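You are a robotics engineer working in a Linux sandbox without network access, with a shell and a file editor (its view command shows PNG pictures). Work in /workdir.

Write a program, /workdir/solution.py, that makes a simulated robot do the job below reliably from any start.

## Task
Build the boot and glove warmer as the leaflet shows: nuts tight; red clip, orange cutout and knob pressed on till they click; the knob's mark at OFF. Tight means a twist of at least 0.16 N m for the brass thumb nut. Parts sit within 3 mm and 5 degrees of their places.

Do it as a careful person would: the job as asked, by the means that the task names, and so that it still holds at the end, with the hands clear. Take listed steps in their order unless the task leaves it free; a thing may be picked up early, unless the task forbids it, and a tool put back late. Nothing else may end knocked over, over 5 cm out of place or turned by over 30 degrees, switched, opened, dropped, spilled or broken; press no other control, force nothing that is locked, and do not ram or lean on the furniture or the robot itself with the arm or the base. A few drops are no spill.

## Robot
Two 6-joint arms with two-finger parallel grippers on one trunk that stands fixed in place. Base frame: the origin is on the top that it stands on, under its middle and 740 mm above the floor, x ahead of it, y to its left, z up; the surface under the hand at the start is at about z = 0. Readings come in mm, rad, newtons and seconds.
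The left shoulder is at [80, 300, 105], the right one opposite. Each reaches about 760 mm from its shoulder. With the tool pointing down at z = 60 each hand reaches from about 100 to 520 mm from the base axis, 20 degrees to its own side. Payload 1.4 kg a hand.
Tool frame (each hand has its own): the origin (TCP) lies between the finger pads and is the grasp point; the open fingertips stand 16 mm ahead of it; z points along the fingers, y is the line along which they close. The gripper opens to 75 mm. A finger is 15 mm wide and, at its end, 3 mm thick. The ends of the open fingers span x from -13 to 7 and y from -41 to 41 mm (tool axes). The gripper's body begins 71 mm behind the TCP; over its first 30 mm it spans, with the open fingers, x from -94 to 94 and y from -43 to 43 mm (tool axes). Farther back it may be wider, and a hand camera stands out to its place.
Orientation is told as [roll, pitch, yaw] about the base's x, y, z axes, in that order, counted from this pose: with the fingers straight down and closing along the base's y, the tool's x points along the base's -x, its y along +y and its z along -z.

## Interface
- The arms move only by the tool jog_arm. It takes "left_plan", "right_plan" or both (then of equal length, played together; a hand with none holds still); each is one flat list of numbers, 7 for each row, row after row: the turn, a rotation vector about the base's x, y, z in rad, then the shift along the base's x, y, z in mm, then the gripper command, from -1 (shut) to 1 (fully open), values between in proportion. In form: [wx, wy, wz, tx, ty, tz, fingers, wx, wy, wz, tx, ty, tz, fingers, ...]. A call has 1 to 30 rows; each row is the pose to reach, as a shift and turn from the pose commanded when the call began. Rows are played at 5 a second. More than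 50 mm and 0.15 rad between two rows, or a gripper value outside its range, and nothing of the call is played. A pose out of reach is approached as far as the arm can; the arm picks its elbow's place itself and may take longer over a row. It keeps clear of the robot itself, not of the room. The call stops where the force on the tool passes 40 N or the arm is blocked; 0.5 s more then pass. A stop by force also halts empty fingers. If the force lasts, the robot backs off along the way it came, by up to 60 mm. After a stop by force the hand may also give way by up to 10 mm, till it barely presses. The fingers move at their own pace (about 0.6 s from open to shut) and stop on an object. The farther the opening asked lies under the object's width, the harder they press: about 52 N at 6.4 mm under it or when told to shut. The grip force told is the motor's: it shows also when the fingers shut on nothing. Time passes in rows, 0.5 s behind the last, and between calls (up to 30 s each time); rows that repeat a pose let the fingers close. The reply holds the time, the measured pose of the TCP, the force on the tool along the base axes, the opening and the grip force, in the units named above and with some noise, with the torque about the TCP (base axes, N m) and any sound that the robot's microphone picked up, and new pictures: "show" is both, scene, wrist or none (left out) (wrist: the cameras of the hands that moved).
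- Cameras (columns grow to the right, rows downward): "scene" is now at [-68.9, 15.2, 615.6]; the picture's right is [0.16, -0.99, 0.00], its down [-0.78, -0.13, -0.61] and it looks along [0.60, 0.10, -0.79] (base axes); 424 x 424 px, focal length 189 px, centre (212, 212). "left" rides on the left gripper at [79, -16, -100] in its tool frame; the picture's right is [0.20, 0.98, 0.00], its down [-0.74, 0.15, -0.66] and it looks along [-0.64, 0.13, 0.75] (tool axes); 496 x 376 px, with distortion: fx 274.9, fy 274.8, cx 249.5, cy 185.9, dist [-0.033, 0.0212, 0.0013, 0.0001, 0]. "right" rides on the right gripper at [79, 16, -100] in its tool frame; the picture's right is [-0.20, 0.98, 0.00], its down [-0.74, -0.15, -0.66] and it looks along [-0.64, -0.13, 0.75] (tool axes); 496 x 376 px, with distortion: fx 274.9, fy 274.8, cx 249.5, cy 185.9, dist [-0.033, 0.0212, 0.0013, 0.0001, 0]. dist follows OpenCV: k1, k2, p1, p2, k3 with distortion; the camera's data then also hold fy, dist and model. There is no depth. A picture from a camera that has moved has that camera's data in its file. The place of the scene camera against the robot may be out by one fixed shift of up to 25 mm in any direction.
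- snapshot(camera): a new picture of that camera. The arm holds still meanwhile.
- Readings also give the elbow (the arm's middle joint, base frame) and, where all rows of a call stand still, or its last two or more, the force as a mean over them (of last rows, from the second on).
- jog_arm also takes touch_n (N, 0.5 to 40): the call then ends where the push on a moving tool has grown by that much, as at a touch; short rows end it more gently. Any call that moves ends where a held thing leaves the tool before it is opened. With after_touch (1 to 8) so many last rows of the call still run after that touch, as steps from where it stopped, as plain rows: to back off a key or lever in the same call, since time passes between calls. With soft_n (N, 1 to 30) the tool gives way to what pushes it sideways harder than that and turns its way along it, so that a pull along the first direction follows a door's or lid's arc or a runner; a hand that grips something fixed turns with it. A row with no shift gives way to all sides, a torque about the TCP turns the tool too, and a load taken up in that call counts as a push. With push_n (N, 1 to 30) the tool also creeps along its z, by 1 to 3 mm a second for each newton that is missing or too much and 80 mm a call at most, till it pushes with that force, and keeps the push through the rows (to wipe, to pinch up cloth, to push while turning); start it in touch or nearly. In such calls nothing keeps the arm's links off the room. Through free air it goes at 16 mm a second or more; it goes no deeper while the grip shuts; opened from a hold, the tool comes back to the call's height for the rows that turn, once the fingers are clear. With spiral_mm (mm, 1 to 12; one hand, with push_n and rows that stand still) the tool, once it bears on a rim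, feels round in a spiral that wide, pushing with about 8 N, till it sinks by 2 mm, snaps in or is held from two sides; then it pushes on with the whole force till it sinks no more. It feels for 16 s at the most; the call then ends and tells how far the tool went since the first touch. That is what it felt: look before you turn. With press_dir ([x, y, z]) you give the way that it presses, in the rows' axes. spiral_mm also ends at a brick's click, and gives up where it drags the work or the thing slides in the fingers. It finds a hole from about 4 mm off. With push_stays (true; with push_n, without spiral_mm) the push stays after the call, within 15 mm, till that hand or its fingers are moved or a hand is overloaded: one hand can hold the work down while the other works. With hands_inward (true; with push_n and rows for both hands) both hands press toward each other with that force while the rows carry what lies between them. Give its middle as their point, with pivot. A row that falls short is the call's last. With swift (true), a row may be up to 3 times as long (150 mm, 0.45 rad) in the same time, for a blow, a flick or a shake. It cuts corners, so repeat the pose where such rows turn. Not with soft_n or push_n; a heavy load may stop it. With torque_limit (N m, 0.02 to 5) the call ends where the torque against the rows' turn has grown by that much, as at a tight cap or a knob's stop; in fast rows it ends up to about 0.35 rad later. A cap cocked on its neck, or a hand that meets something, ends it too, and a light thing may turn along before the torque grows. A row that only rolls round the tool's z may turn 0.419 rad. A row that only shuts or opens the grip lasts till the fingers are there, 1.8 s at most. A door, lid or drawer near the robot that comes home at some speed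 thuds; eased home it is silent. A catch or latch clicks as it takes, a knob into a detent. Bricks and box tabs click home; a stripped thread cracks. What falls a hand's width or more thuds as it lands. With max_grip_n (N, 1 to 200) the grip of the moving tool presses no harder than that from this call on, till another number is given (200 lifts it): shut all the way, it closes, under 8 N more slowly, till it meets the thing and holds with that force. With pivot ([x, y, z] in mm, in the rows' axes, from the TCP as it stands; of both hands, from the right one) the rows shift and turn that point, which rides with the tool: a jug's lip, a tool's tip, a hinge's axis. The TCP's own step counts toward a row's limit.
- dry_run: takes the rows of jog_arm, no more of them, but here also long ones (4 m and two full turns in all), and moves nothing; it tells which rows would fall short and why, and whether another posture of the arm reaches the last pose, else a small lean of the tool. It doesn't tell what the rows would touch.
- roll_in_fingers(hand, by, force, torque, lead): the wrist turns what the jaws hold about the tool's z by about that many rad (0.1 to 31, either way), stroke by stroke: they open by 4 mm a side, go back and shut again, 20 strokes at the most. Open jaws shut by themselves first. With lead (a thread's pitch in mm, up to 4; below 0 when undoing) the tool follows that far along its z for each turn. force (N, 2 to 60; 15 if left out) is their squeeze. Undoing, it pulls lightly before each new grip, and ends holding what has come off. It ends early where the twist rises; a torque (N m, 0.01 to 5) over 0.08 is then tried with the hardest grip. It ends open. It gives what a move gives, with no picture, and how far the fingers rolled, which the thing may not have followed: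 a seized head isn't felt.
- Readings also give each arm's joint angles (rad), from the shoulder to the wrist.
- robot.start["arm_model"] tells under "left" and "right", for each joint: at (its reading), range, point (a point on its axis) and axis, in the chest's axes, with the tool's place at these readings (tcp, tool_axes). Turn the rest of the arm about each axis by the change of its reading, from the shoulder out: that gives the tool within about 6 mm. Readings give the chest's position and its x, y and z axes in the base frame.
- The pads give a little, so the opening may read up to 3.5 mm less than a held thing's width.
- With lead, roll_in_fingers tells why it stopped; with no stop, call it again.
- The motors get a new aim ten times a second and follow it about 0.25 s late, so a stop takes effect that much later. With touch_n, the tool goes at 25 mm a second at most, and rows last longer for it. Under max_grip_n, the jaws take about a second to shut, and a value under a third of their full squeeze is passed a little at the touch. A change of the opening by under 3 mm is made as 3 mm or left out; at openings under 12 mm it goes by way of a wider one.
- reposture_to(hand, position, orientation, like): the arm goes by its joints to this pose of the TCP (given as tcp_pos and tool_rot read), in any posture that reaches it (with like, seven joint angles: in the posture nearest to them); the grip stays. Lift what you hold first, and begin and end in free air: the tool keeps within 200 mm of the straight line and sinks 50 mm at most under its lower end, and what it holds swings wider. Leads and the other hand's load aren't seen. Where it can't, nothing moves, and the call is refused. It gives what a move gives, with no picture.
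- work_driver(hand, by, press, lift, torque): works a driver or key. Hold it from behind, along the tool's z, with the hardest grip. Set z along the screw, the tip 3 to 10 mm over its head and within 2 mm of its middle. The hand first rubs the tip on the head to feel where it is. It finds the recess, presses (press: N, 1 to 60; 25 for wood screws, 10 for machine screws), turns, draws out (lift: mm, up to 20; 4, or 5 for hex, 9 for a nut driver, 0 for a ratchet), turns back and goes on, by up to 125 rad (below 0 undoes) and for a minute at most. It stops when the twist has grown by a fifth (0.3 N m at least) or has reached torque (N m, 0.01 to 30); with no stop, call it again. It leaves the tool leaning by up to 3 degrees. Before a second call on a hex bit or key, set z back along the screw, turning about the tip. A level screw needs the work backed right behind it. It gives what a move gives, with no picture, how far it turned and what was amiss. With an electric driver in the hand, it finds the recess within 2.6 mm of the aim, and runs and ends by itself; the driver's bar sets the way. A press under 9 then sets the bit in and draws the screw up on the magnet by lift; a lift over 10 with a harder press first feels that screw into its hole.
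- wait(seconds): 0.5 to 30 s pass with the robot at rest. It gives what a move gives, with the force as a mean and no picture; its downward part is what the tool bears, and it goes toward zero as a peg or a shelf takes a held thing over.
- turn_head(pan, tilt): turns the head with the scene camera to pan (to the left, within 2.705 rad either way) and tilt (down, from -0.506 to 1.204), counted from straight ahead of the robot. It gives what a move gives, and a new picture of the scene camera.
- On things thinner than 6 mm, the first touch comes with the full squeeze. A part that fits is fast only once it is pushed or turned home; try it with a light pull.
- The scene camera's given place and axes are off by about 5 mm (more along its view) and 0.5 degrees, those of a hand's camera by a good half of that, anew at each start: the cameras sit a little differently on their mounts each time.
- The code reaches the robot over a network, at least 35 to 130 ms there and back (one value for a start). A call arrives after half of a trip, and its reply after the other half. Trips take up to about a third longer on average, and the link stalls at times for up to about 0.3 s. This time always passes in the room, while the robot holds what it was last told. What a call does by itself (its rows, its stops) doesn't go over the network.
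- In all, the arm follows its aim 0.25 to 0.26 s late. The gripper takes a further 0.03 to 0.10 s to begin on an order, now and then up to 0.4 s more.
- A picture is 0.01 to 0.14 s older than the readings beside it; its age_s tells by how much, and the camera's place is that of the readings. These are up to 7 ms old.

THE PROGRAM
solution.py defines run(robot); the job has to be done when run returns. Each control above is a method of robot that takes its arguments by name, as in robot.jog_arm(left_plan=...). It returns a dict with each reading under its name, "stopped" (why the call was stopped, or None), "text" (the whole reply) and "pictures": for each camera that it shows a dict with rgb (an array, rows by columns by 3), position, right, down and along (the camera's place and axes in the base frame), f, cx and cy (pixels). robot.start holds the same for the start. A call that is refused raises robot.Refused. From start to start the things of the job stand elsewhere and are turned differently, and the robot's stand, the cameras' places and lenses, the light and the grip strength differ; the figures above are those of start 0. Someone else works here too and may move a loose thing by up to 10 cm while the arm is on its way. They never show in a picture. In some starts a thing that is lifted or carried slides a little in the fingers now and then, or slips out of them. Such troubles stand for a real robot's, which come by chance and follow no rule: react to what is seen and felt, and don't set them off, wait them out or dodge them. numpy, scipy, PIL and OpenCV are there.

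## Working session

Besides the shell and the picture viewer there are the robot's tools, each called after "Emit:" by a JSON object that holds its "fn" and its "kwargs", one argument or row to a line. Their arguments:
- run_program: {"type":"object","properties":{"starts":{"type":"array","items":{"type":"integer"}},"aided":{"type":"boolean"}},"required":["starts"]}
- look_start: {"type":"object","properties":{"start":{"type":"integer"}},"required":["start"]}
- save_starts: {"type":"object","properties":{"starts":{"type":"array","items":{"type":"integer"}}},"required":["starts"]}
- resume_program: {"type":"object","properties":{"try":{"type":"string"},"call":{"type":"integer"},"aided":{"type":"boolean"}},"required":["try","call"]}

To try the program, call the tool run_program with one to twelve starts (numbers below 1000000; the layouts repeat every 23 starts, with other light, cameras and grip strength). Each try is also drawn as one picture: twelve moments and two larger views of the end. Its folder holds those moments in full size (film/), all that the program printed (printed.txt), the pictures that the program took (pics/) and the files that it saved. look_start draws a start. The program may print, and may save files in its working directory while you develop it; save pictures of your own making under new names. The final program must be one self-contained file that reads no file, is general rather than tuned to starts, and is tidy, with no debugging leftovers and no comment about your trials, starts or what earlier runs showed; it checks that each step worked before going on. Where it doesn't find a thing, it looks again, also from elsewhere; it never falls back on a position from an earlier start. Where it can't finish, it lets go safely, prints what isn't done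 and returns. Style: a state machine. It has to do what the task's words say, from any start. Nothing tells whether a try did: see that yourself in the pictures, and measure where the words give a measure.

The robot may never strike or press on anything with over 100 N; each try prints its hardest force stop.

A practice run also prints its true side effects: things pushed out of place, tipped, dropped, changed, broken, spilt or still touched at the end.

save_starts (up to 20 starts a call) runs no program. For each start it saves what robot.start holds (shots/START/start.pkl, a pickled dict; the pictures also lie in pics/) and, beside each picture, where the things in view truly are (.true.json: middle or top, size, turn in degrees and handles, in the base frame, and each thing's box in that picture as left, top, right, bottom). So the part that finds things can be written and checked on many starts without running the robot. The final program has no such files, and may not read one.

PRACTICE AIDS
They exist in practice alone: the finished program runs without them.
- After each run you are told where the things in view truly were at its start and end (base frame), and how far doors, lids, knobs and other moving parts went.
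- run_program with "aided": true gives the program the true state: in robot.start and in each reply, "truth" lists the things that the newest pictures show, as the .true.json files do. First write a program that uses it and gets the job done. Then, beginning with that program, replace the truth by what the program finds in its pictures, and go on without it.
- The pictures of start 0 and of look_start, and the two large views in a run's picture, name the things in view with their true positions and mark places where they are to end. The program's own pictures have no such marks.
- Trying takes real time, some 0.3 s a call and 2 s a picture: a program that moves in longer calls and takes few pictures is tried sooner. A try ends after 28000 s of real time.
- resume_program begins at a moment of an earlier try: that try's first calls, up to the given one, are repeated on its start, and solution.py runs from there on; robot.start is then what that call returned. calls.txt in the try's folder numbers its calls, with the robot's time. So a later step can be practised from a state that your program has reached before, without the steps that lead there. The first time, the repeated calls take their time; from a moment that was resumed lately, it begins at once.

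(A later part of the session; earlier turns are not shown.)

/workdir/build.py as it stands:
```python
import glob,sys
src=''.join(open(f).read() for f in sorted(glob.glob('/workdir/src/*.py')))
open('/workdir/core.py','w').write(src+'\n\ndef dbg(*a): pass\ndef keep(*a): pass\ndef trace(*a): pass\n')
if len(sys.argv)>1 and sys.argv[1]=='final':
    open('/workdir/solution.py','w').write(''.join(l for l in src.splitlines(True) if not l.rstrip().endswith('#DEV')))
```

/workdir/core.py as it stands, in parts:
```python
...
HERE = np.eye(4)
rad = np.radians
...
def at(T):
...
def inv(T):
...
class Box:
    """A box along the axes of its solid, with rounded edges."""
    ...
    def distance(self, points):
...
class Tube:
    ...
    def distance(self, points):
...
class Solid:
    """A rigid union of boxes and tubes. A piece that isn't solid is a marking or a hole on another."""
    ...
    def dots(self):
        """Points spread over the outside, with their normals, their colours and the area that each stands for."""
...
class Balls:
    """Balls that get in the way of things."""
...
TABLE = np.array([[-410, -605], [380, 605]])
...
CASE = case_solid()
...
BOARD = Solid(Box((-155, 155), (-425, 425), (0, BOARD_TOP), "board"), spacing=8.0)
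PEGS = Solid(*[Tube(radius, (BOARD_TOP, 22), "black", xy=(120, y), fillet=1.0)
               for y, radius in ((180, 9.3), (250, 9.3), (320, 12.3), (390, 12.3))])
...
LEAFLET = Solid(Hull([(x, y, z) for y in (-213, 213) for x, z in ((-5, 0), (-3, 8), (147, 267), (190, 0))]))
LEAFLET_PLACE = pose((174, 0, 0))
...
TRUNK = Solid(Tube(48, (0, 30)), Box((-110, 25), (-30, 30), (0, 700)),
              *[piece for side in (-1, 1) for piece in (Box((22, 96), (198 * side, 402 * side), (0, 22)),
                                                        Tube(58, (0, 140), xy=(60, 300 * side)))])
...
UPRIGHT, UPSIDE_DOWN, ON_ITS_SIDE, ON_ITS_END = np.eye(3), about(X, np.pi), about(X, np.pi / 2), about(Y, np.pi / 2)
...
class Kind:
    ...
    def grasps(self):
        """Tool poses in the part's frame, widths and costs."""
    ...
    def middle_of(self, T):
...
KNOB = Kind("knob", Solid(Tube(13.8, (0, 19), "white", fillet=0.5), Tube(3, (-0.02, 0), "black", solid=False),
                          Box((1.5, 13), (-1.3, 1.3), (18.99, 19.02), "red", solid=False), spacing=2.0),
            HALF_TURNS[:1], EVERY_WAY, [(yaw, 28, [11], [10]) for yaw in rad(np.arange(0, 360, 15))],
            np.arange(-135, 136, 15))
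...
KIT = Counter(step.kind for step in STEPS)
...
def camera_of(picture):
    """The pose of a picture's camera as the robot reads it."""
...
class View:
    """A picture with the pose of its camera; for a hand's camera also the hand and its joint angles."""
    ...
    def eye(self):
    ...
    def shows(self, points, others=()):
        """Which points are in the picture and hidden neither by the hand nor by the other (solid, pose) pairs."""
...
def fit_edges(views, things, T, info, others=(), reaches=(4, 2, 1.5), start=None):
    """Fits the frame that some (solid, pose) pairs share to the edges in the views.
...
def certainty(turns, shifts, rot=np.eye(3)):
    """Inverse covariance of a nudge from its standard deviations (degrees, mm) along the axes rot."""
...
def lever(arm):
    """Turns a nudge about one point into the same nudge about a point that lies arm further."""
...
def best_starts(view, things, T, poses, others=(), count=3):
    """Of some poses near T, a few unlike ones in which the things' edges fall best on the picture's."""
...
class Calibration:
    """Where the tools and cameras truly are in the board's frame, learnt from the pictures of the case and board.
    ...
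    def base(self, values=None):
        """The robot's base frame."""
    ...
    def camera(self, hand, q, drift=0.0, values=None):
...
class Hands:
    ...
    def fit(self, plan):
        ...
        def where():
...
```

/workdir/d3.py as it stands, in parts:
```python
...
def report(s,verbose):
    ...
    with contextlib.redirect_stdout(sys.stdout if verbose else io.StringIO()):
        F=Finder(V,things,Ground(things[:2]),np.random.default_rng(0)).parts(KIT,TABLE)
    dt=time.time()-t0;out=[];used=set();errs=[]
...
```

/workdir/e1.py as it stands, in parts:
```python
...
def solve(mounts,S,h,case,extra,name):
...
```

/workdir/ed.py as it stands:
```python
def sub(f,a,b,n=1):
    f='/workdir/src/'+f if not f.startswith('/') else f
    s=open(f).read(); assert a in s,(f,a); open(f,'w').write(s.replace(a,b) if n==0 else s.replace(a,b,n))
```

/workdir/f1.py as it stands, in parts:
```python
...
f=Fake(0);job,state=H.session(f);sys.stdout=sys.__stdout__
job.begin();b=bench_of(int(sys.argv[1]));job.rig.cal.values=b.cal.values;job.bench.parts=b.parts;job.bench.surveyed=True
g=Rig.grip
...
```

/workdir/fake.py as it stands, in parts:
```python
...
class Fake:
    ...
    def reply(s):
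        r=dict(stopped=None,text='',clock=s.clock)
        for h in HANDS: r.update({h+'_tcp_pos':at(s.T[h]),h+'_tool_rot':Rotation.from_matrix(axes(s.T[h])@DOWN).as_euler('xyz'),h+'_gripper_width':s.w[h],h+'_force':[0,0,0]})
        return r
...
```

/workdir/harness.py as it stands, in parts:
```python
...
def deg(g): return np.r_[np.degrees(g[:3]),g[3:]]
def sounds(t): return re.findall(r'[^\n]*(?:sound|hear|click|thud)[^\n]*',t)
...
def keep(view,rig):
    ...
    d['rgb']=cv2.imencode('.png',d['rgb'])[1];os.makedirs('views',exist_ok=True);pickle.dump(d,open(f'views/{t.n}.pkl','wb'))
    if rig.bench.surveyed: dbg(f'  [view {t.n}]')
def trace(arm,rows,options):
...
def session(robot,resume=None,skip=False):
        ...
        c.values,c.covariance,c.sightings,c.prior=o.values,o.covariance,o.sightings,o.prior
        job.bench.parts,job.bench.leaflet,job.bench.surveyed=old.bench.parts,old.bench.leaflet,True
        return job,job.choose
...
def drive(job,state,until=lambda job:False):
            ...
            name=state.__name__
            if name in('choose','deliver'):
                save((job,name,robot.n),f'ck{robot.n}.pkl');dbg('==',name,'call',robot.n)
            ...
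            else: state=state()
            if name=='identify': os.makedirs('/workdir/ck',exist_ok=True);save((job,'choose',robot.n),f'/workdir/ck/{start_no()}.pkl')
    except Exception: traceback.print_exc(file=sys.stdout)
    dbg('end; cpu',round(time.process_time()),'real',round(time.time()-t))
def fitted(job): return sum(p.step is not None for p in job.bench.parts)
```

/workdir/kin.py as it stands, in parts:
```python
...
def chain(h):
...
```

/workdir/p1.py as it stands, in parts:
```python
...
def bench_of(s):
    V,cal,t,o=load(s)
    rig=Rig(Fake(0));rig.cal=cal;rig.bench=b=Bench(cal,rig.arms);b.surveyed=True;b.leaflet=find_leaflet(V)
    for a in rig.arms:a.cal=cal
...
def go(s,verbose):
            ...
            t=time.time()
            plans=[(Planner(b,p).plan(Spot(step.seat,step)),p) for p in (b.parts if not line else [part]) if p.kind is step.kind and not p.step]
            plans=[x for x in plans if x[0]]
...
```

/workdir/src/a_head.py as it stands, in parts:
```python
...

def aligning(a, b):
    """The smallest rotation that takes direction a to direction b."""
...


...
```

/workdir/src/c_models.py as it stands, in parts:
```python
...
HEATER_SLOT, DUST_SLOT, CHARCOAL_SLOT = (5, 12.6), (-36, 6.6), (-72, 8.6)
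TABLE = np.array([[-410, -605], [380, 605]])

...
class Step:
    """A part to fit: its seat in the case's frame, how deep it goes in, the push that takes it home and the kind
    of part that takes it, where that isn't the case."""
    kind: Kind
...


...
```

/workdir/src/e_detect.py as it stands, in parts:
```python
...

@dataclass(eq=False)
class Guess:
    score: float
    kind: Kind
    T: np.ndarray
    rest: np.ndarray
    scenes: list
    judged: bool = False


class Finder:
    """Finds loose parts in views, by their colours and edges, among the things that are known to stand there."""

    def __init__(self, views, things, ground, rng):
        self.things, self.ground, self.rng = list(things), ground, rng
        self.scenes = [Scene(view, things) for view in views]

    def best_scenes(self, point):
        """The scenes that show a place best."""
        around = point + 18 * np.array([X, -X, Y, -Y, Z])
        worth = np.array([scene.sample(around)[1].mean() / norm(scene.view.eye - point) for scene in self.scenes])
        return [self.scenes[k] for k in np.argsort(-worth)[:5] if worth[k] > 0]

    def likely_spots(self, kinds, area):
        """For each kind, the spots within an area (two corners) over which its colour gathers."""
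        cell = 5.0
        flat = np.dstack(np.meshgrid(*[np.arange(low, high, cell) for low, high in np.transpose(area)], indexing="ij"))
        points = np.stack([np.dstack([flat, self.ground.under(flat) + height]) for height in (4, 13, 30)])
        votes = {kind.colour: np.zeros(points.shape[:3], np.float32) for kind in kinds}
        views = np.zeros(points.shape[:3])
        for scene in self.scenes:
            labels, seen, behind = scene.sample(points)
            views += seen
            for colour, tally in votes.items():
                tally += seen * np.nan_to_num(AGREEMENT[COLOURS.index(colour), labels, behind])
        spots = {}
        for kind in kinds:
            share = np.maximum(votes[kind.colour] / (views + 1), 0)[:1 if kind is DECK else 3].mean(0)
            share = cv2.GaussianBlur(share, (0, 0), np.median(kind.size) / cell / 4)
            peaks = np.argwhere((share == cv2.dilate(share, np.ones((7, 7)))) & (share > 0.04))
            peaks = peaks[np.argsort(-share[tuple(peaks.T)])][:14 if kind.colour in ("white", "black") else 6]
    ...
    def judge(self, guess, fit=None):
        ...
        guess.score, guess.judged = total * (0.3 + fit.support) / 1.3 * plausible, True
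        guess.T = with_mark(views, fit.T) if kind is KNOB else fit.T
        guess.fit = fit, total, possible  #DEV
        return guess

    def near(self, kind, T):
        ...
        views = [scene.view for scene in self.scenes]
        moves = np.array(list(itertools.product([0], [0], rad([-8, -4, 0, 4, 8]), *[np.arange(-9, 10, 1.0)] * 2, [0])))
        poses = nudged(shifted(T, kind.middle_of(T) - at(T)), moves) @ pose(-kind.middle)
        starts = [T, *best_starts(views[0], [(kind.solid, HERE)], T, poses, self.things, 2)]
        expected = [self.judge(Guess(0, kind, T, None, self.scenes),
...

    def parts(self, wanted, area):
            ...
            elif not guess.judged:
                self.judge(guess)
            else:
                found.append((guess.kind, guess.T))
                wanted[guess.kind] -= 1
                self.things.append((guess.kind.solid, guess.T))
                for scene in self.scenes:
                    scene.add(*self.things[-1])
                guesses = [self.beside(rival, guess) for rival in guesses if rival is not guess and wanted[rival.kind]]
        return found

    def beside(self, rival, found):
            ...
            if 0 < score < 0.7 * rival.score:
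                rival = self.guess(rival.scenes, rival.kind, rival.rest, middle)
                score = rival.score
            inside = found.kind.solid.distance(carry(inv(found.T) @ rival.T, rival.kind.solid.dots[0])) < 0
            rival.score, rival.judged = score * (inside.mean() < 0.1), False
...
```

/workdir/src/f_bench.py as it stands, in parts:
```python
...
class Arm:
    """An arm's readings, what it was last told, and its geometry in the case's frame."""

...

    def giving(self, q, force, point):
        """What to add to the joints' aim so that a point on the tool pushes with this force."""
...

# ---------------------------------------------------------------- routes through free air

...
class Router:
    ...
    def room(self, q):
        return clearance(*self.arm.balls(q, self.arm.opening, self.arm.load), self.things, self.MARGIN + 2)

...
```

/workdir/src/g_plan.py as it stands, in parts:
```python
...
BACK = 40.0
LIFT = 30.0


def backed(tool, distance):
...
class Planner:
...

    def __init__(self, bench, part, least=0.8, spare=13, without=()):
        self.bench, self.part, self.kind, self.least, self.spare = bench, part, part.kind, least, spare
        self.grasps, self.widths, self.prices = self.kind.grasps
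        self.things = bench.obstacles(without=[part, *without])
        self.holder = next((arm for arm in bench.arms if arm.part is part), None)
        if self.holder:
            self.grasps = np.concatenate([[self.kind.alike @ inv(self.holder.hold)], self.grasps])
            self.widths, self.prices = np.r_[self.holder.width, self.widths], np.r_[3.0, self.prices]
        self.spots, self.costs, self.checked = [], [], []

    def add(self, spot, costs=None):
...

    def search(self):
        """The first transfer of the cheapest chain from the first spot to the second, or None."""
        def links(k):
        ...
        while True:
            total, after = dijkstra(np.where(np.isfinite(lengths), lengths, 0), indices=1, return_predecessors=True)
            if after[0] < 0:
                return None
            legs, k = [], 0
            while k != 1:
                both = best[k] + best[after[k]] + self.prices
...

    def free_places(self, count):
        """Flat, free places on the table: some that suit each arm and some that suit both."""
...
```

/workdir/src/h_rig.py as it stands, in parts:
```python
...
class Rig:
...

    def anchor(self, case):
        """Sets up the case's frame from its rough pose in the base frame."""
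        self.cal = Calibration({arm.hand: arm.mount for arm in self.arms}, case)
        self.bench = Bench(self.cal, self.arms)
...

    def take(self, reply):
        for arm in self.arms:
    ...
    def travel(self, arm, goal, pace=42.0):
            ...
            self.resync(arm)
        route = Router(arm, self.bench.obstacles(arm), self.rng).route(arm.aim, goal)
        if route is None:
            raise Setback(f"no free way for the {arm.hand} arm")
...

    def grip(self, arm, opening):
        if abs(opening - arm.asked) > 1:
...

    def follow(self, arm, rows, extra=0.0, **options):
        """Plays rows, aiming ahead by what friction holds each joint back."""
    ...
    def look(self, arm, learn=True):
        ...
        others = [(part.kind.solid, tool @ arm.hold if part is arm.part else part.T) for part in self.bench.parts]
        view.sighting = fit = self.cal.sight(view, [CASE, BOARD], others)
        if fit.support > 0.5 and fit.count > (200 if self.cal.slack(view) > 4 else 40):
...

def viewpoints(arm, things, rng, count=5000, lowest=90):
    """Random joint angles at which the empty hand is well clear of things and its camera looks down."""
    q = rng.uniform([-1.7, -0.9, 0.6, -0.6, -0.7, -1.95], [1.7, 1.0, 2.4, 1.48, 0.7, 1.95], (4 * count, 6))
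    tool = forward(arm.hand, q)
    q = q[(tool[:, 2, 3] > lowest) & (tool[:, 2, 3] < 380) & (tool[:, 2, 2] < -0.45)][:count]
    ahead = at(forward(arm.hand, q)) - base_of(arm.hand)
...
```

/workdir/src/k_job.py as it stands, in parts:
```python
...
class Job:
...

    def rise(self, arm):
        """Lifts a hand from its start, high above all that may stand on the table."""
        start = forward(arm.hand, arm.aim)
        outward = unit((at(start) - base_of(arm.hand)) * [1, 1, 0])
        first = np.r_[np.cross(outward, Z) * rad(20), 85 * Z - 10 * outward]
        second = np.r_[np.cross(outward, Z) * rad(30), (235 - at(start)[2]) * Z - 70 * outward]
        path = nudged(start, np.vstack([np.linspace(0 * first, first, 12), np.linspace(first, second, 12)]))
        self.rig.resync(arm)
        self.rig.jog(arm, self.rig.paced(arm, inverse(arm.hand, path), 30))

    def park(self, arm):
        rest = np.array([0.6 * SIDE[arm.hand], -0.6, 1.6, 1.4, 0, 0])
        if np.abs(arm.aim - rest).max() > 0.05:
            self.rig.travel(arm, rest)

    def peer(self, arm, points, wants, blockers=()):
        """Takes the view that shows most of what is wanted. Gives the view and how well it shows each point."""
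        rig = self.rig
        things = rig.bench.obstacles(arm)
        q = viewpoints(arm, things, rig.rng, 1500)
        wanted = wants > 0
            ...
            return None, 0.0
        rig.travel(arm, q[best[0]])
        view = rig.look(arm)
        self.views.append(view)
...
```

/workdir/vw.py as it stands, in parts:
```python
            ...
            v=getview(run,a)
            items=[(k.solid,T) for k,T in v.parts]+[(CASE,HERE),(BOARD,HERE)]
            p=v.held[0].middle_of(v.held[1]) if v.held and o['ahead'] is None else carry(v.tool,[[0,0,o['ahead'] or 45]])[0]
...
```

View /workdir/v/m.png

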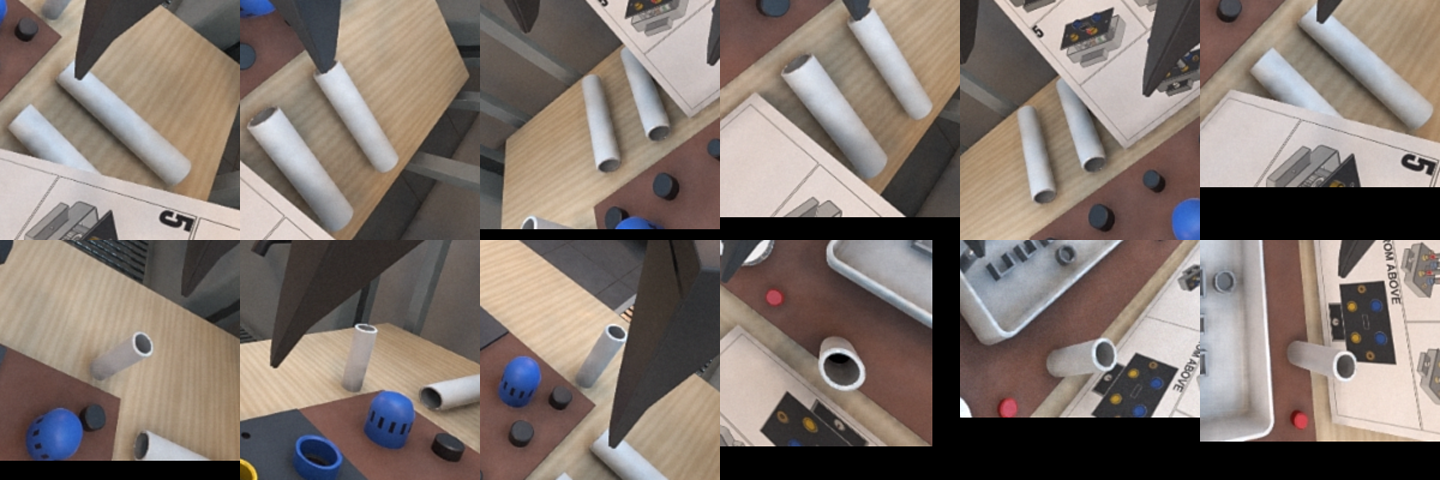

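```bash
cd /workdir && python3 - <<'E'
from ed import sub
f='e_detect.py'
sub(f,'''    judged: bool = False
''','''    judged: bool = False
    doubtful: bool = False
    retried: bool = False
''')
sub(f,'''        guess.T = with_mark(views, fit.T) if kind is KNOB else fit.T
''','''        guess.T = with_mark(views, fit.T) if kind is KNOB else fit.T
        guess.doubtful = fit.support < 0.62
''')
sub(f,'''                self.judge(guess)
            else:''','''                self.judge(guess)
            elif guess.doubtful and not guess.retried:
                middle = guess.kind.middle_of(guess.T)
                fresh = [self.guess(guess.scenes, kind, rest, middle) for kind in +wanted
                         if kind.colour == guess.kind.colour for rest in 2 * kind.rests]
                guesses += fresh
                for tried in (guess, *fresh):
                    tried.retried = True
            else:''')
sub(f,'''                rival = self.guess(rival.scenes, rival.kind, rival.rest, middle)
                score = rival.score
''','''                moved = self.guess(rival.scenes, rival.kind, rival.rest, middle)
                rival.T, score = moved.T, moved.score
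''')

f='f_bench.py'
sub(f,"its geometry in the case's frame","its geometry in the board's frame")
s=open('src/f_bench.py').read()
a=s.index('@dataclass(eq=False)\nclass Part');b=s.index('# ---------------------------------------------------------------- routes')
s=s[:a]+'''@dataclass(eq=False)
class Part:
    """A part that has been found: its pose, and its step once it is fitted."""
    kind: Kind
    T: np.ndarray
    step: Step = None
    setbacks: int = 0

    @property
    def middle(self):
        return self.kind.middle_of(self.T)


ROOM = Solid(Box((TABLE[1, 0] + 10, 900), (-1200, 1200), (0, 900)), Box((-900, 900), (720, 1200), (0, 900)),
             Box((-900, 900), (-760, -1200), (0, 900)))


class Bench:
    """What stands on the table, as far as it is known. Unseen is a box in which anything may stand, or None."""

    def __init__(self, cal, arms):
        self.cal, self.arms = cal, arms
        self.case, self.leaflet, self.parts, self.unseen = HERE, LEAFLET_PLACE, [], Solid(Box(*TABLE.T, (0, 160)))

    @property
    def fitted(self):
        return [part for part in self.parts if part.step]

    @property
    def loose(self):
        return [part for part in self.parts if not part.step and part not in [arm.part for arm in self.arms]]

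    @property
    def missing(self):
        return KIT - Counter(part.kind for part in self.parts)

    def seat(self, step):
        return self.case @ step.seat

    def move_case(self, T):
        """Notes that the case, and all that is fitted to it, has slid on the board."""
        T = pose(at(T) * [1, 1, 0], about(Z, heading(axes(T) @ X)))
        for part in self.fitted:
            part.T = T @ inv(self.case) @ part.T
        self.case = T

    def ground(self):
        return Ground([(BOARD, HERE), (CASE, self.case)] + [(part.kind.solid, part.T) for part in self.fitted])

    def standing(self, without=()):
        """The fixtures and the parts that no hand holds, as (solid, pose) pairs."""
        return [(CASE, self.case), (BOARD, HERE), (PEGS, HERE), (LEAFLET, self.leaflet)] + [
            (part.kind.solid, part.T) for part in self.fitted + self.loose if part not in without]

    def obstacles(self, arm=None, without=()):
        """All that is known to be in a hand's way; for a given arm also the other arm."""
        things = self.standing(without) + [(TRUNK, self.cal.base()), (ROOM, HERE)]
        for other in self.arms if arm else ():
            if other is not arm:
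                things.append((Solid(Balls(*other.balls(other.q, other.opening, other.load))), HERE))
        return things


'''+s[b:]
open('src/f_bench.py','w').write(s)

f='g_plan.py'
sub(f,'''    def __init__(self, bench, part, least=0.8, spare=13, without=()):
        self.bench, self.part, self.kind, self.least, self.spare = bench, part, part.kind, least, spare
        self.grasps, self.widths, self.prices = self.kind.grasps
''','''    def __init__(self, bench, part, least=0.8, spare=13, without=()):
        """Least is the room that the hand needs, and spare how much wider than the part it opens.

        After setbacks with the part, chance has a say, so that other grasps come up.
        """
        self.bench, self.part, self.kind, self.least, self.spare = bench, part, part.kind, least, spare
        self.grasps, self.widths, self.prices = self.kind.grasps
        chance = np.random.default_rng(part.setbacks).random(len(self.prices))
        self.prices = self.prices + chance * np.clip(part.setbacks - 1, 0, 3)
''')
sub(f,'''        self.spots, self.costs, self.checked = [], [], []
''','''        self.spots, self.costs, self.checked, held = [], [], [], None
        if self.holder:
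            held = np.full((2, *self.grasps.shape[:2]), np.inf, np.float32)
            held[bench.arms.index(self.holder), 0, 0] = -3.0
        self.add(Spot(part.T), held)
''')
sub(f,'''    def search(self):
        """The first transfer of the cheapest chain from the first spot to the second, or None."""''','''    def search(self, goals):
        """The first transfer of the cheapest chain from the first spot to one of the goals, or None."""''')
sub(f,'''            total, after = dijkstra(np.where(np.isfinite(lengths), lengths, 0), indices=1, return_predecessors=True)
''','''            total, after, _ = dijkstra(np.where(np.isfinite(lengths), lengths, 0), indices=goals, min_only=True,
                                       return_predecessors=True)
''')
sub(f,'while k != 1:','while k not in goals:')
s=open('src/g_plan.py').read()
a=s.index('    def free_places')
s=s[:a]+'''    def free_places(self, count, away):
        """Flat, free places at least this far from the part: some that suit each arm and some that suit both."""
        radius = norm(self.kind.size[:2]) / 2 if self.kind.rests == (UPRIGHT,) else self.kind.size.max() / 2
        grid = np.array(list(itertools.product(range(-280, 281, 15), range(-525, 526, 15), [0.0])))
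        ground = BARE.under(grid[:, None] + (radius + 8) * np.array([X, Y, -X, -Y, X + Y, -X - Y]))
        flat = (np.ptp(ground, axis=1) == 0) & on_table(grid + 100 * (X + Y)) & on_table(grid - 100 * (X + Y))
        grid = grid[flat & (norm((grid - self.part.middle)[:, :2]) >= away)]
        grid[:, 2] = BARE.under(grid)
        others = [(solid, T) for solid, T in self.things if solid is not BOARD]
        room = np.min([solid.distance(carry(inv(T), grid + 12 * Z)) for solid, T in others], 0) - radius
        strain = np.array([np.abs(norm(grid[:, :2] - arm.root[:2]) - 270) / 150 for arm in self.bench.arms]) ** 2
        places = []
        for worth in (*strain, strain.max(0)):
            worth = np.where(room > 14, worth + 2 * np.exp(-room / 30) + norm(grid - self.part.middle) / 800, np.inf)
            for _ in range(count):
                if np.isfinite(worth.min(initial=np.inf)):
                    places.append(grid[worth.argmin()])
                    worth[norm(grid - places[-1]) < 60] = np.inf
        return places

    def add_stages(self, rests, count, away=0):
        for place, rest in itertools.product(self.free_places(count, away), rests):
            upright = abs(rest[2, 2]) > 0.9
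            alike = len(self.kind.alike)
            yaws = [0] if upright and alike >= 24 else range(0, 180 if alike in (4, 48) else 360, 30)
            toll = (0 if upright else 1.5 if self.kind.round else 0.3) + norm(place - self.part.middle) / 1500
            for yaw in yaws:
                self.add(Spot(BARE.laid(self.kind, about(Z, rad(yaw)) @ rest, place), toll=toll))

    def to_seat(self, step):
        """The next transfer on the way to a step's seat, or None."""
        self.add(Spot(self.bench.seat(step), step))
        plan = self.search([1])
        for rests, count, enough in (((UPRIGHT,), 2, 6), (self.kind.rests, 2, 16), (self.kind.rests[:2], 5, np.inf)):
            if plan is None or plan.cost > enough:
                self.add_stages(rests, count)
                plan = self.search([1])
        return plan

    def aside(self, away):
        """A transfer to a free place at least this far off, or None."""
        self.add_stages(self.kind.rests[:2], 3, away)
        return self.search(range(1, len(self.spots))) if len(self.spots) > 1 else None
'''
s=s.replace('LIFT = 30.0\n','LIFT = 30.0\nBARE = Ground([(BOARD, HERE)])\n')
open('src/g_plan.py','w').write(s)
E
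python3 build.py; python3 d3.py 10 16
```

```text
10 27s med 0.6 MISS long pipe [252. 300.  15.]; MISS short pipe [139. -77.  51.]; EXTRA short pipe [223. 305.  14.]; EXTRA long pipe [ 380. -178.   16.]
16 28s med 0.4 thumb nut d2.6 tilt 0/0 dyaw 0
```

```bash
cd /workdir && python3 - <<'E'
from ed import sub
sub('c_models.py','TABLE = np.array([[-410, -605], [380, 605]])','TABLE, WITHIN_REACH = np.array([[-410, -605], [380, 605]]), np.array([[-380, -605], [300, 605]])')
sub('/workdir/d3.py','KIT,TABLE','KIT,WITHIN_REACH')
E
python3 build.py; python3 d3.py 10 12
```

```text
10 26s med 0.6 
12 26s med 0.8 dust filter d3.9 tilt 84/92 dyaw 0; red clip d2.5 tilt 90/0 dyaw 0; thumb nut d1.4 tilt 0/6 dyaw 0
```

```bash
cd /workdir && python3 - <<'E'
from ed import sub
f='g_plan.py'
sub(f,'''    def __init__(self, bench, part, least=0.8, spare=13, without=()):
        """Least is the room that the hand needs, and spare how much wider than the part it opens.

        After setbacks with the part, chance has a say, so that other grasps come up.
        """''','''    def __init__(self, bench, part, setbacks=0, least=0.8, spare=13, without=()):
        """Least is the room that the hand needs, and spare how much wider than the part it opens.

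        After setbacks chance has a say, so that other grasps come up.
        """''')
sub(f,'''        chance = np.random.default_rng(part.setbacks).random(len(self.prices))
        self.prices = self.prices + chance * np.clip(part.setbacks - 1, 0, 3)
''','''        self.prices = self.prices + np.random.default_rng(setbacks).random(len(self.prices)) * min(setbacks // 2, 3)
''')
sub('f_bench.py','    setbacks: int = 0\n','')
sub('f_bench.py','''    def giving(self, q, force, point):''','''    def room(self, q, things, cap, opening=None):
        """How far the arm, with what it holds, keeps from things at these joint angles, up to cap."""
        return clearance(*self.balls(q, opening or self.opening, self.load), things, cap)

    def giving(self, q, force, point):''')
sub('f_bench.py','return clearance(*self.arm.balls(q, self.arm.opening, self.arm.load), self.things, self.MARGIN + 2)','return self.arm.room(q, self.things, self.MARGIN + 2)')
sub('f_bench.py','''    @property
    def load(self):''','''    @property
    def emptied(self):
        """Whether the part that the hand should hold is gone."""
        return self.part is not None and self.opening < self.width - 7

    @property
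    def load(self):''')
sub('c_models.py','''    part that takes it''' if False else '''@dataclass(eq=False)
class Step:
    """A part to fit: its seat in the case's frame, how deep it goes in, the push that takes it home and the kind
    of part that takes it, where that isn't the case."""
    kind: Kind
    seat: np.ndarray
    depth: float
    push: float
    onto: Kind = None
''','''@dataclass(eq=False)
class Step:
    """A part to fit: its seat in the case's frame, how deep it goes in, the push that takes it home and the kind
    of part that takes it, where that isn't the case."""
    kind: Kind
    seat: np.ndarray
    depth: float
    push: float
    onto: Kind = None

    @property
    def clicks(self):
        return self.kind in (CUTOUT, CLIP, KNOB)
''')

f='h_rig.py'
sub(f,"in the case's frame","in the board's frame")
sub(f,'''    def anchor(self, case):
        """Sets up the case's frame from its rough pose in the base frame."""
        self.cal = Calibration({arm.hand: arm.mount for arm in self.arms}, case)''','''    def anchor(self, board):
        """Sets up the board's frame from its rough pose in the base frame."""
        self.cal = Calibration({arm.hand: arm.mount for arm in self.arms}, board)''')
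sub(f,'''        route = Router(arm, self.bench.obstacles(arm), self.rng).route(arm.aim, goal)
''','''        things, unseen = self.bench.obstacles(arm), [(self.bench.unseen, HERE)]
        if self.bench.unseen and arm.room(np.array([arm.aim, goal]), unseen, 1).min() > 0:
            things += unseen
        route = Router(arm, things, self.rng).route(arm.aim, goal)
''')
s=open('src/h_rig.py').read()
a=s.index('    def grip(self');b=s.index('    def follow(')
s=s[:a]+'''    def grip(self, arm, opening, force=200):
        if abs(opening - arm.asked) > 1:
            arm.asked = opening
            self.jog(arm, arm.aim[None], max_grip_n=force)

    def glide(self, arm, *tools, pace=14.0):
        """Goes straight from one pose of the tool to the next, as far as the joints allow."""
        tools = [arm.tool_at(arm.q), *tools]
        path = arm.joints(np.concatenate([nudged(a, np.linspace(0, 1, 20)[:, None] * gap(a, b))
                                          for a, b in zip(tools, tools[1:])]))
        reached = np.r_[leeway(path) > min(0, leeway(path[0]) - 0.005), False].argmin()
        self.follow(arm, self.paced(arm, path[:max(2, reached)], pace))

    def trim(self, arm, tool):
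        """Makes up for what the joints have fallen short of a pose of the tool."""
        for _ in range(2):
            if norm(at(tool) - at(arm.tool)) > 1.2:
                miss, lag = arm.joints(tool) - arm.joints(arm.tool), arm.aim - arm.q
                turning = (miss * arm.drift < 0) & (np.abs(miss) > 0.002)
                lag = np.where(turning, arm.bias + 0.8 * FRICTION * np.sign(miss), lag)
                self.jog(arm, [arm.q + np.clip(miss + lag, -0.03, 0.03)] * 2)
            dbg('  trim', deg(gap(arm.tool, tool)))  #DEV

'''+s[b:]
s=s.replace('self.cal.sight(view, [CASE, BOARD], others)','self.cal.sight(view, [(CASE, self.bench.case), (BOARD, HERE)], others)')
s=s.replace('def viewpoints(arm, things, rng, count=5000, lowest=90):\n    """Random joint angles at which the empty hand is well clear of things and its camera looks down."""','def viewpoints(arm, rng, count):\n    """Random joint angles at which the hand is well over the table and its camera looks down."""').replace('> lowest)','> 90)')
open('src/h_rig.py','w').write(s)

open('src/j_hands.py','w').write('''

# ---------------------------------------------------------------- what the hands' cameras tell

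class Missing(Setback):
    """A part isn't where it was expected."""

    def __init__(self, part):
        super().__init__(f"the {part.kind.name} isn't where it was")
        self.part = part


def planar_moves(reach, step, yaws):
    spread = np.arange(-reach, reach + 1, step)
    return np.array(list(itertools.product([0], [0], rad(yaws), spread, spread, [0])))


class Eyes:
    """Measures loose parts, held parts and seats in single pictures of a hand's camera."""

    def __init__(self, rig):
        self.rig, self.bench = rig, rig.bench

    def locate(self, view, part):
        """Notes where a loose part is."""
        things = self.bench.standing([part]) + [(TRUNK, self.rig.cal.base())]
        T = Finder([view], things, self.bench.ground(), self.rig.rng).near(part.kind, part.T)
        if T is not None:
            part.T = T
        elif view.shows(carry(part.T, part.kind.solid.dots[0]), things).mean() > 0.3:
            raise Missing(part)

    def inspect(self, view, arm):
        """Notes how the held part sits in the fingers, where it may have slid."""
        def fitted(start, info):
            outward = np.kron(np.eye(2), axes(view.tool))
            return fit_edges([view], solid, start, outward @ info @ outward.T, things)

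        if arm.emptied:
            raise Setback(f"the {arm.part.kind.name} has slipped out")
        (hold, info), solid, things = arm.belief, [(arm.part.kind.solid, HERE)], self.bench.standing()
        fit = fitted(view.tool @ hold, info)
        across = unit(np.cross(Y, at(inv(view.tool_in_camera))))
        slides = pose(np.outer(np.arange(-16, 16.1, 0.8), across), about(Y, rad(np.arange(-40, 41, 2.5)))[:, None])
        to_pads = lever(-at(hold))
        doubt = to_pads.T @ certainty((1, 4, 1), (3, 1, 3)) @ to_pads
        starts = best_starts(view, solid, fit.T, view.tool @ slides.reshape(-1, 4, 4) @ hold, things)
        slid = max((fitted(start, doubt) for start in starts), key=lambda fit: fit.support, default=fit)
        dbg('  hold', round(fit.support, 2), fit.count, deg(gap(hold, inv(view.tool) @ fit.T)), 'slid', round(slid.support, 2), slid.count, deg(gap(hold, inv(view.tool) @ slid.T)))  #DEV
        if slid.support > max(fit.support + 0.1, 0.45):
            fit, arm.belief = slid, (inv(view.tool) @ slid.T, doubt)
        arm.hold = inv(view.tool) @ fit.T
        arm.part.T = fit.T

    def mark(self, view, T, others):
        """The pose of the knob, turned about its axis to where its mark is."""
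        T = with_mark([view], T)
        return refine([view], KNOB, T, others, (0.3, 0.3, 4), 0.3).T

    def case_in(self, view, near, others):
        """The pose in which a view shows the case, fitted best near a point. Follows the case if it has slid."""
        def fitted(start, turns, shifts):
            return fit_edges([view], group, start, to_near.T @ certainty(turns, shifts) @ to_near, others)

        bench, to_near = self.bench, lever(near - at(self.bench.case))
        group = [(CASE, HERE)] + [(DECK.solid, part.step.seat) for part in bench.fitted if part.kind is DECK]
        others = [thing for thing in others if thing[0] not in (CASE, *dict(group))]
        fit = fitted(bench.case, 0.4, 1.5)
        for moves in (planar_moves(20, 2, np.arange(-8, 8.1, 1)), planar_moves(108, 4, np.arange(-12, 13, 2))):
            if fit.support < 0.55 and fit.count > 80:
                starts = best_starts(view, group, bench.case, nudged(bench.case, moves), others, 5)
                found = max((fitted(start, (0.4, 0.4, 2), (4, 4, 1.5)) for start in starts),
                            key=lambda fit: fit.support, default=fit)
                fit = found if found.support > max(fit.support + 0.1, 0.55) and found.count > 80 else fit
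        slid = norm(gap(bench.case, fit.T)[2:5] * [100, 1, 1])
        dbg('  case', round(fit.support, 2), fit.count, deg(gap(bench.case, fit.T)), 'sight', round(view.sighting.support, 2), view.sighting.count)  #DEV
        if slid > 2 and fit.support > 0.55 and fit.count > 150:
            bench.move_case(fit.T)
        return fit.T

    def seat_in(self, view, step, part):
        """The pose in which a view shows the seat of a step's part."""
        bench, riding = self.bench, [(part.kind.solid, part.T)]
        frame = self.case_in(view, at(bench.seat(step)), bench.standing([part]) + riding)
        if step.onto:
            under = min((other for other in bench.fitted if other.kind is step.onto),
                        key=lambda other: norm(at(other.step.seat) - at(step.seat)))
            info = certainty(0.1, (0.5, 0.5, 0.1)) if step.onto is DECK else certainty((1.5, 1.5, 0.1), 0.3)
            fit = fit_edges([view], [(under.kind.solid, HERE)], frame @ inv(bench.case) @ under.T, info,
                            bench.standing([part, under]) + riding)
            dbg('  under', round(fit.support, 2), fit.count, deg(gap(frame @ under.step.seat, fit.T)))  #DEV
            under.T = bench.case @ inv(frame) @ fit.T
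            frame = fit.T @ inv(under.step.seat)
        return frame @ step.seat

    def seating(self, view, part, step):
        """How a part sits on its seat: the nudge from the seat to the part, and the share of its edges that show so."""
        seat, others = self.seat_in(view, step, part), self.bench.standing([part])
        solid, raised = [(part.kind.solid, HERE)], shifted(seat, np.outer(np.arange(-2, step.depth + 3, 0.5), Z))
        starts = [shifted(seat, (at(part.T) - at(seat)) * Z), *best_starts(view, solid, seat, raised, others, 2)]
        fits = [fit_edges([view], solid, start, certainty((1.5, 1.5, 2), (0.4, 0.4, 2)), others) for start in starts]
        fit = max(fits, key=lambda fit: fit.support + 0.05 * (fit is fits[0]))
        T = self.mark(view, fit.T, others) if part.kind is KNOB else fit.T
        dbg('  seating', round(fit.support, 2), fit.count, deg(gap(seat, T)))  #DEV
        return gap(seat, T), fit.support


# ---------------------------------------------------------------- handling a part

def between_pads(kind, hold, grasp):
    """The pose that a part takes when the pads close on it."""
    if kind.round:
        rot = aligning(axes(hold) @ Z, unit(axes(hold) @ Z * [1, 0, 1]))
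    else:
        rot = aligning(axes(hold) @ axes(grasp) @ Y, Y)
    return pose(rot @ at(hold) * [1, 0, 1], rot @ axes(hold))


def unlike(A, B, kind):
    """How much two poses of a part differ: mm at its middle, or degrees / 1.5."""
    return max(norm(kind.middle_of(A) - kind.middle_of(B)), np.degrees(norm(gap(A, B)[:3])) / 1.5)


class Hands:
    """Picks parts up, sets them down and fits them, checking by sight and feel."""

    def __init__(self, rig):
        self.rig, self.bench, self.eyes = rig, rig.bench, Eyes(rig)

    def approach(self, plan):
        """Brings the hand behind its grasp and looks at the part from there."""
        rig, arm = self.rig, plan.arm
        opening = plan.source.opening(plan.width, plan.spare)
        rig.grip(arm, min(arm.asked, opening))
        rig.travel(arm, arm.joints(backed(plan.source.T @ plan.grasp, BACK)))
        rig.grip(arm, opening)
        plan.part.T = plan.source.T
        self.eyes.locate(rig.look(arm), plan.part)

    def pick(self, plan):
        rig, arm, part = self.rig, plan.arm, plan.part
        tool = part.T @ plan.grasp
        rig.glide(arm, backed(tool, 0.7 * BACK), tool)
        rig.trim(arm, tool)
        rig.grip(arm, 0)
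        dbg('  closed', arm.opening, plan.width, deg(gap(tool, arm.tool)))  #DEV
        if abs(arm.opening + 1.5 - plan.width) > 4:
            raise Setback(f"the grasp on the {part.kind.name} failed")
        arm.part, arm.width = part, plan.width
        arm.hold = between_pads(part.kind, inv(arm.tool) @ part.T, plan.grasp)
        to_pads = lever(-at(arm.hold))
        arm.belief = arm.hold, to_pads.T @ certainty((1, 2, 1), (1.0, 1.0, 0.8)) @ to_pads
        rig.glide(arm, shifted(arm.tool, LIFT * Z))
        view = rig.look(arm)
        self.eyes.inspect(view, arm)
        if part.kind is KNOB:
            arm.hold = inv(view.tool) @ self.eyes.mark(view, part.T, ())
            arm.belief = arm.hold, arm.belief[1]

    def bring(self, plan):
        """Carries the held part over its target."""
        arm = plan.arm
        goal = arm.joints(shifted(plan.target.T @ inv(arm.hold), plan.target.lift * Z))
        if leeway(goal) < 0:
            raise Setback(f"the {plan.part.kind.name} is held awkwardly")
        self.rig.travel(arm, goal, 32)

    def let_go(self, plan):
        rig, arm, part = self.rig, plan.arm, plan.part
        rig.jog(arm, arm.q[None])
        part.T, arm.part = arm.tool @ arm.hold, None
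        rig.grip(arm, plan.target.opening(arm.width, plan.spare))
        rig.glide(arm, backed(arm.tool, plan.target.back))

    def set_down(self, plan):
        rig, arm, part = self.rig, plan.arm, plan.part
        self.eyes.inspect(rig.look(arm), arm)
        tool = shifted(plan.target.T @ inv(arm.hold), -2 * Z)
        rig.glide(arm, shifted(tool, 15 * Z), tool, pace=10)
        dbg('  down', deg(gap(arm.tool, tool)))  #DEV
        self.let_go(plan)
        part.T = BARE.laid(part.kind, axes(plan.target.T), part.middle)
        self.eyes.locate(rig.look(arm), part)

    def sighted_seat(self, plan, touching=False):
        """Looks at the held part and its seat. Gives the seat where the arm's readings have it.

        A part that touches the seat's rim tells its height, which one picture leaves in doubt.
        """
        arm, step = plan.arm, plan.target.step
        view = self.rig.look(arm, learn=not touching)
        plan.part.T = view.tool @ arm.hold
        seat = step.kind.likest(self.eyes.seat_in(view, step, plan.part), plan.target.T)
        if touching:
            (hold, info), up = arm.belief, np.r_[0, 0, 0, axes(view.tool)[2]]
            info = info + np.outer(up, up) / 0.5 ** 2
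            too_high = at(view.tool @ hold)[2] - at(seat)[2] - step.depth
            arm.belief = nudged(hold, np.linalg.solve(info, -up * too_high / 0.5 ** 2)), info
        self.eyes.inspect(view, arm)
        return arm.tool @ inv(view.tool) @ seat

    @staticmethod
    def bearing(arm, seat, height, force):
        """The joints' aim that holds the part this high over its seat and pushes it down with this force."""
        T = shifted(seat, height * Z)
        q = arm.joints(T @ inv(arm.hold))
        return q + arm.bias + arm.giving(q, -force * Z, at(T))

    @staticmethod
    def height(arm, seat):
        return at(arm.tool @ arm.hold)[2] - at(seat)[2]

    def lower(self, arm, seat):
        """Lets the held part slide down as far as it goes under a light push."""
        for _ in range(12):
            before = self.height(arm, seat)
            rows = [self.bearing(arm, seat, max(before - drop, 0), 2) for drop in (2, 4, 6, 8, 8, 8)]
            self.rig.jog(arm, rows + shaking(np.r_[np.full(5, 0.024), 0]))
            dbg('  lower', deg(gap(seat, arm.tool @ arm.hold)), arm.force)  #DEV
            if not 0.3 < self.height(arm, seat) < before - 1:
                break

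    def enter(self, plan):
        """Finds the way into the seat. Gives the seat where the arm's readings have it."""
        rig, arm, depth = self.rig, plan.arm, plan.target.step.depth
        seat = self.sighted_seat(plan)
        rig.glide(arm, shifted(seat, (depth + 5) * Z) @ inv(arm.hold))
        for attempt in range(14):
            aside = 0.45 * np.sqrt(max(0, attempt - 2)) * about(Z, 2.4 * attempt) @ X
            rig.settle(arm, shifted(seat, aside + (depth + 4) * Z) @ inv(arm.hold))
            if attempt % 4 == 0:
                seat = self.sighted_seat(plan)
            dbg('  hover', deg(gap(seat, arm.tool @ arm.hold)), aside)  #DEV
            heights, forces = [3, 2, 1, 0, -0.5, -1, -1, -1, -1, -1, -1, -1], [0, 0, 0, 0, 0, 0, .5, 1, 1.5, 2, 3, 3]
            rows = [self.bearing(arm, shifted(seat, aside), depth + h, f) for h, f in zip(heights, forces)]
            rig.jog(arm, rows + shaking(np.r_[np.full(11, 0.024), 0]))
            dbg('  seek', deg(gap(seat, arm.tool @ arm.hold)), arm.force)  #DEV
            if self.height(arm, seat) < depth - 2:
                self.lower(arm, seat)
                if self.height(arm, seat) < depth - 3.5:
                    return seat
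            if attempt < 2:
                seat = self.sighted_seat(plan, touching=True)
                dbg('  touching', deg(gap(seat, arm.tool @ arm.hold)))  #DEV
        raise Setback(f"the {plan.part.kind.name} didn't find its seat")

    def press(self, arm, seat, step):
        """Pushes the held part home, harder and harder. Tells whether it clicked."""
        rig, force, rig.heard = self.rig, 4, ""
        for _ in range(16):
            before = self.height(arm, seat)
            rows = np.linspace(arm.aim, self.bearing(arm, seat, max(0, before - 1), force), 3)[1:]
            try:
                rig.jog(arm, np.vstack([rows, rows[-1] + shaking(np.r_[np.full(3, 0.02), 0])]))
            except Stop:
                rig.resync(arm)
            dbg('  push', force, deg(gap(seat, arm.tool @ arm.hold)), arm.force, sounds(rig.heard))  #DEV
            force += 4 * (self.height(arm, seat) > before - 1.5)
            if rig.clicked or force > step.push or arm.emptied:
                break
        rows = np.linspace(arm.aim, self.bearing(arm, seat, max(0, self.height(arm, seat)), 0), 5)[1:]
        rig.jog(arm, rows + shaking(np.array([0, 0.02, 0.015, 0])))
        dbg('  eased', deg(gap(seat, arm.tool @ arm.hold)), arm.force)  #DEV
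        return rig.clicked

    def fit(self, plan):
        """Puts the held part into its seat, lets go and checks how it sits."""
        arm, part, step = plan.arm, plan.part, plan.target.step
        seat = self.enter(plan)
        if not self.press(arm, seat, step) and step.clicks:
            raise Setback(f"the {part.kind.name} didn't click")
        self.let_go(plan)
        miss, support = self.eyes.seating(self.rig.look(arm), part, step)
        part.T = self.bench.seat(step) if part.kind is not NUT else shifted(self.bench.seat(step), miss[5] * Z)
        part.step = step

    def withdraw(self, arm):
        """Gets a hand clear of what it is near. Gives the part that it has lost, if any."""
        rig, lost = self.rig, arm.part if arm.emptied else None
        if arm.adrift:
            rig.resync(arm)
        if lost:
            lost.T, arm.part = arm.tool @ arm.hold, None
        if not arm.part and not arm.asked:
            rig.grip(arm, min(WIDEST, arm.opening + 10))
        if arm.room(arm.q[None], self.bench.obstacles(arm, [lost]), 12) < 12:
            rig.glide(arm, shifted(arm.tool, 45 * Z) if arm.part else backed(arm.tool, BACK))
        return lost


# ---------------------------------------------------------------- turning a fitted part

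class Turning:
    """A grasp from straight above on the nut or the knob, with the arm that can turn it farthest."""
    OPENING, SQUEEZE, LEAD = 44.0, 15.0, 1.25

    def __init__(self, rig, part):
        self.rig, self.part, self.eyes = rig, part, Eyes(rig)
        angles, things, choices = rad(np.arange(-360, 361, 3.0)), rig.bench.obstacles(without=[part]), []
        for arm in rig.arms:
            q = arm.joints(np.array([self.tool(angles), backed(self.tool(angles), 28)]))
            free = leeway(q).min(0) > 0.08
            free[free] = arm.room(q[0, free], things, 5, self.OPENING) > 1.5
            for first, last in np.flatnonzero(np.diff(np.r_[0, free, 0])).reshape(-1, 2):
                worth = angles[last - 1] - angles[first] - norm(arm.root - part.middle) / 200
                choices.append((worth, arm, angles[first], angles[last - 1]))
        if not choices:
            raise Setback(f"no hand can turn the {part.kind.name}")
        _, self.arm, self.low, self.high = max(choices, key=lambda choice: choice[0])

    def tool(self, angle):
        return pose(at(self.part.T) + 21 * Z, about(Z, angle) @ DOWN)

    def sight(self):
        """Looks at the part. Gives the nudge from its seat to where it is."""
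        arm, part = self.arm, self.part
        view = self.rig.look(arm, learn=False)
        miss, support = self.eyes.seating(view, part, part.step)
        if support < 0.35:
            raise Missing(part)
        part.T = shifted(self.rig.bench.seat(part.step), miss[5] * Z)
        return miss

    def reach(self, angle):
        """Brings the open fingers round the part."""
        self.rig.grip(self.arm, self.OPENING)
        self.rig.travel(self.arm, self.arm.joints(backed(self.tool(angle), 28)))
        self.sight()
        self.rig.glide(self.arm, self.tool(angle))

    def stroke(self, angle, lead=0.0):
        """Grips the part and turns it by an angle, unless it stops before. Tells whether it went all the way."""
        rig, arm = self.rig, self.arm
        rig.grip(arm, 0, self.SQUEEZE)
        if abs(arm.opening + 1.5 - self.part.kind.size[0]) > 4:
            raise Setback(f"the grasp on the {self.part.kind.name} failed")
        axis, turns = pose(at(self.part.T)), np.linspace(0, angle, int(abs(angle) / 0.12) + 2)[1:]
        path = axis @ pose(np.outer(turns * lead / (2 * np.pi), Z), about(Z, turns)) @ inv(axis) @ arm.tool_at(arm.q)
        try:
            for q in np.array_split(arm.joints(path), len(path) // 20 + 1):
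                rig.follow(arm, q, arm.giving(np.vstack([q, q[-1]]), -3 * Z, at(axis)), torque_limit=0.2)
        except Stop:
            rig.resync(arm)
            return False
        return True

    def bears(self, twist):
        """Twists the gripped nut with the wrist's own springiness. Tells whether it comes to stand under that."""
        rig, arm = self.rig, self.arm
        rig.jog(arm, arm.aim[None], max_grip_n=200)
        for _ in range(5):
            before = arm.q
            aim = before + arm.giving(before, -3 * Z, at(self.part.T)) - np.eye(6)[5] * 1000 * twist / STIFFNESS[5]
            rig.jog(arm, [aim] * 3)
            dbg('  twist', (arm.q - before) * 1000, arm.moment, sounds(rig.heard[-1500:]))  #DEV
            if before[5] - arm.q[5] < 0.004:
                return True
        return False

    def swing_back(self, start, end):
        self.rig.grip(self.arm, self.OPENING)
        angles = np.linspace(start, end, int(abs(end - start) / 0.27) + 2)[1:]
        self.rig.follow(self.arm, self.arm.joints(self.tool(angles)), swift=True)

    def leave(self):
        self.rig.jog(self.arm, self.arm.q[None])
        self.rig.grip(self.arm, self.OPENING)
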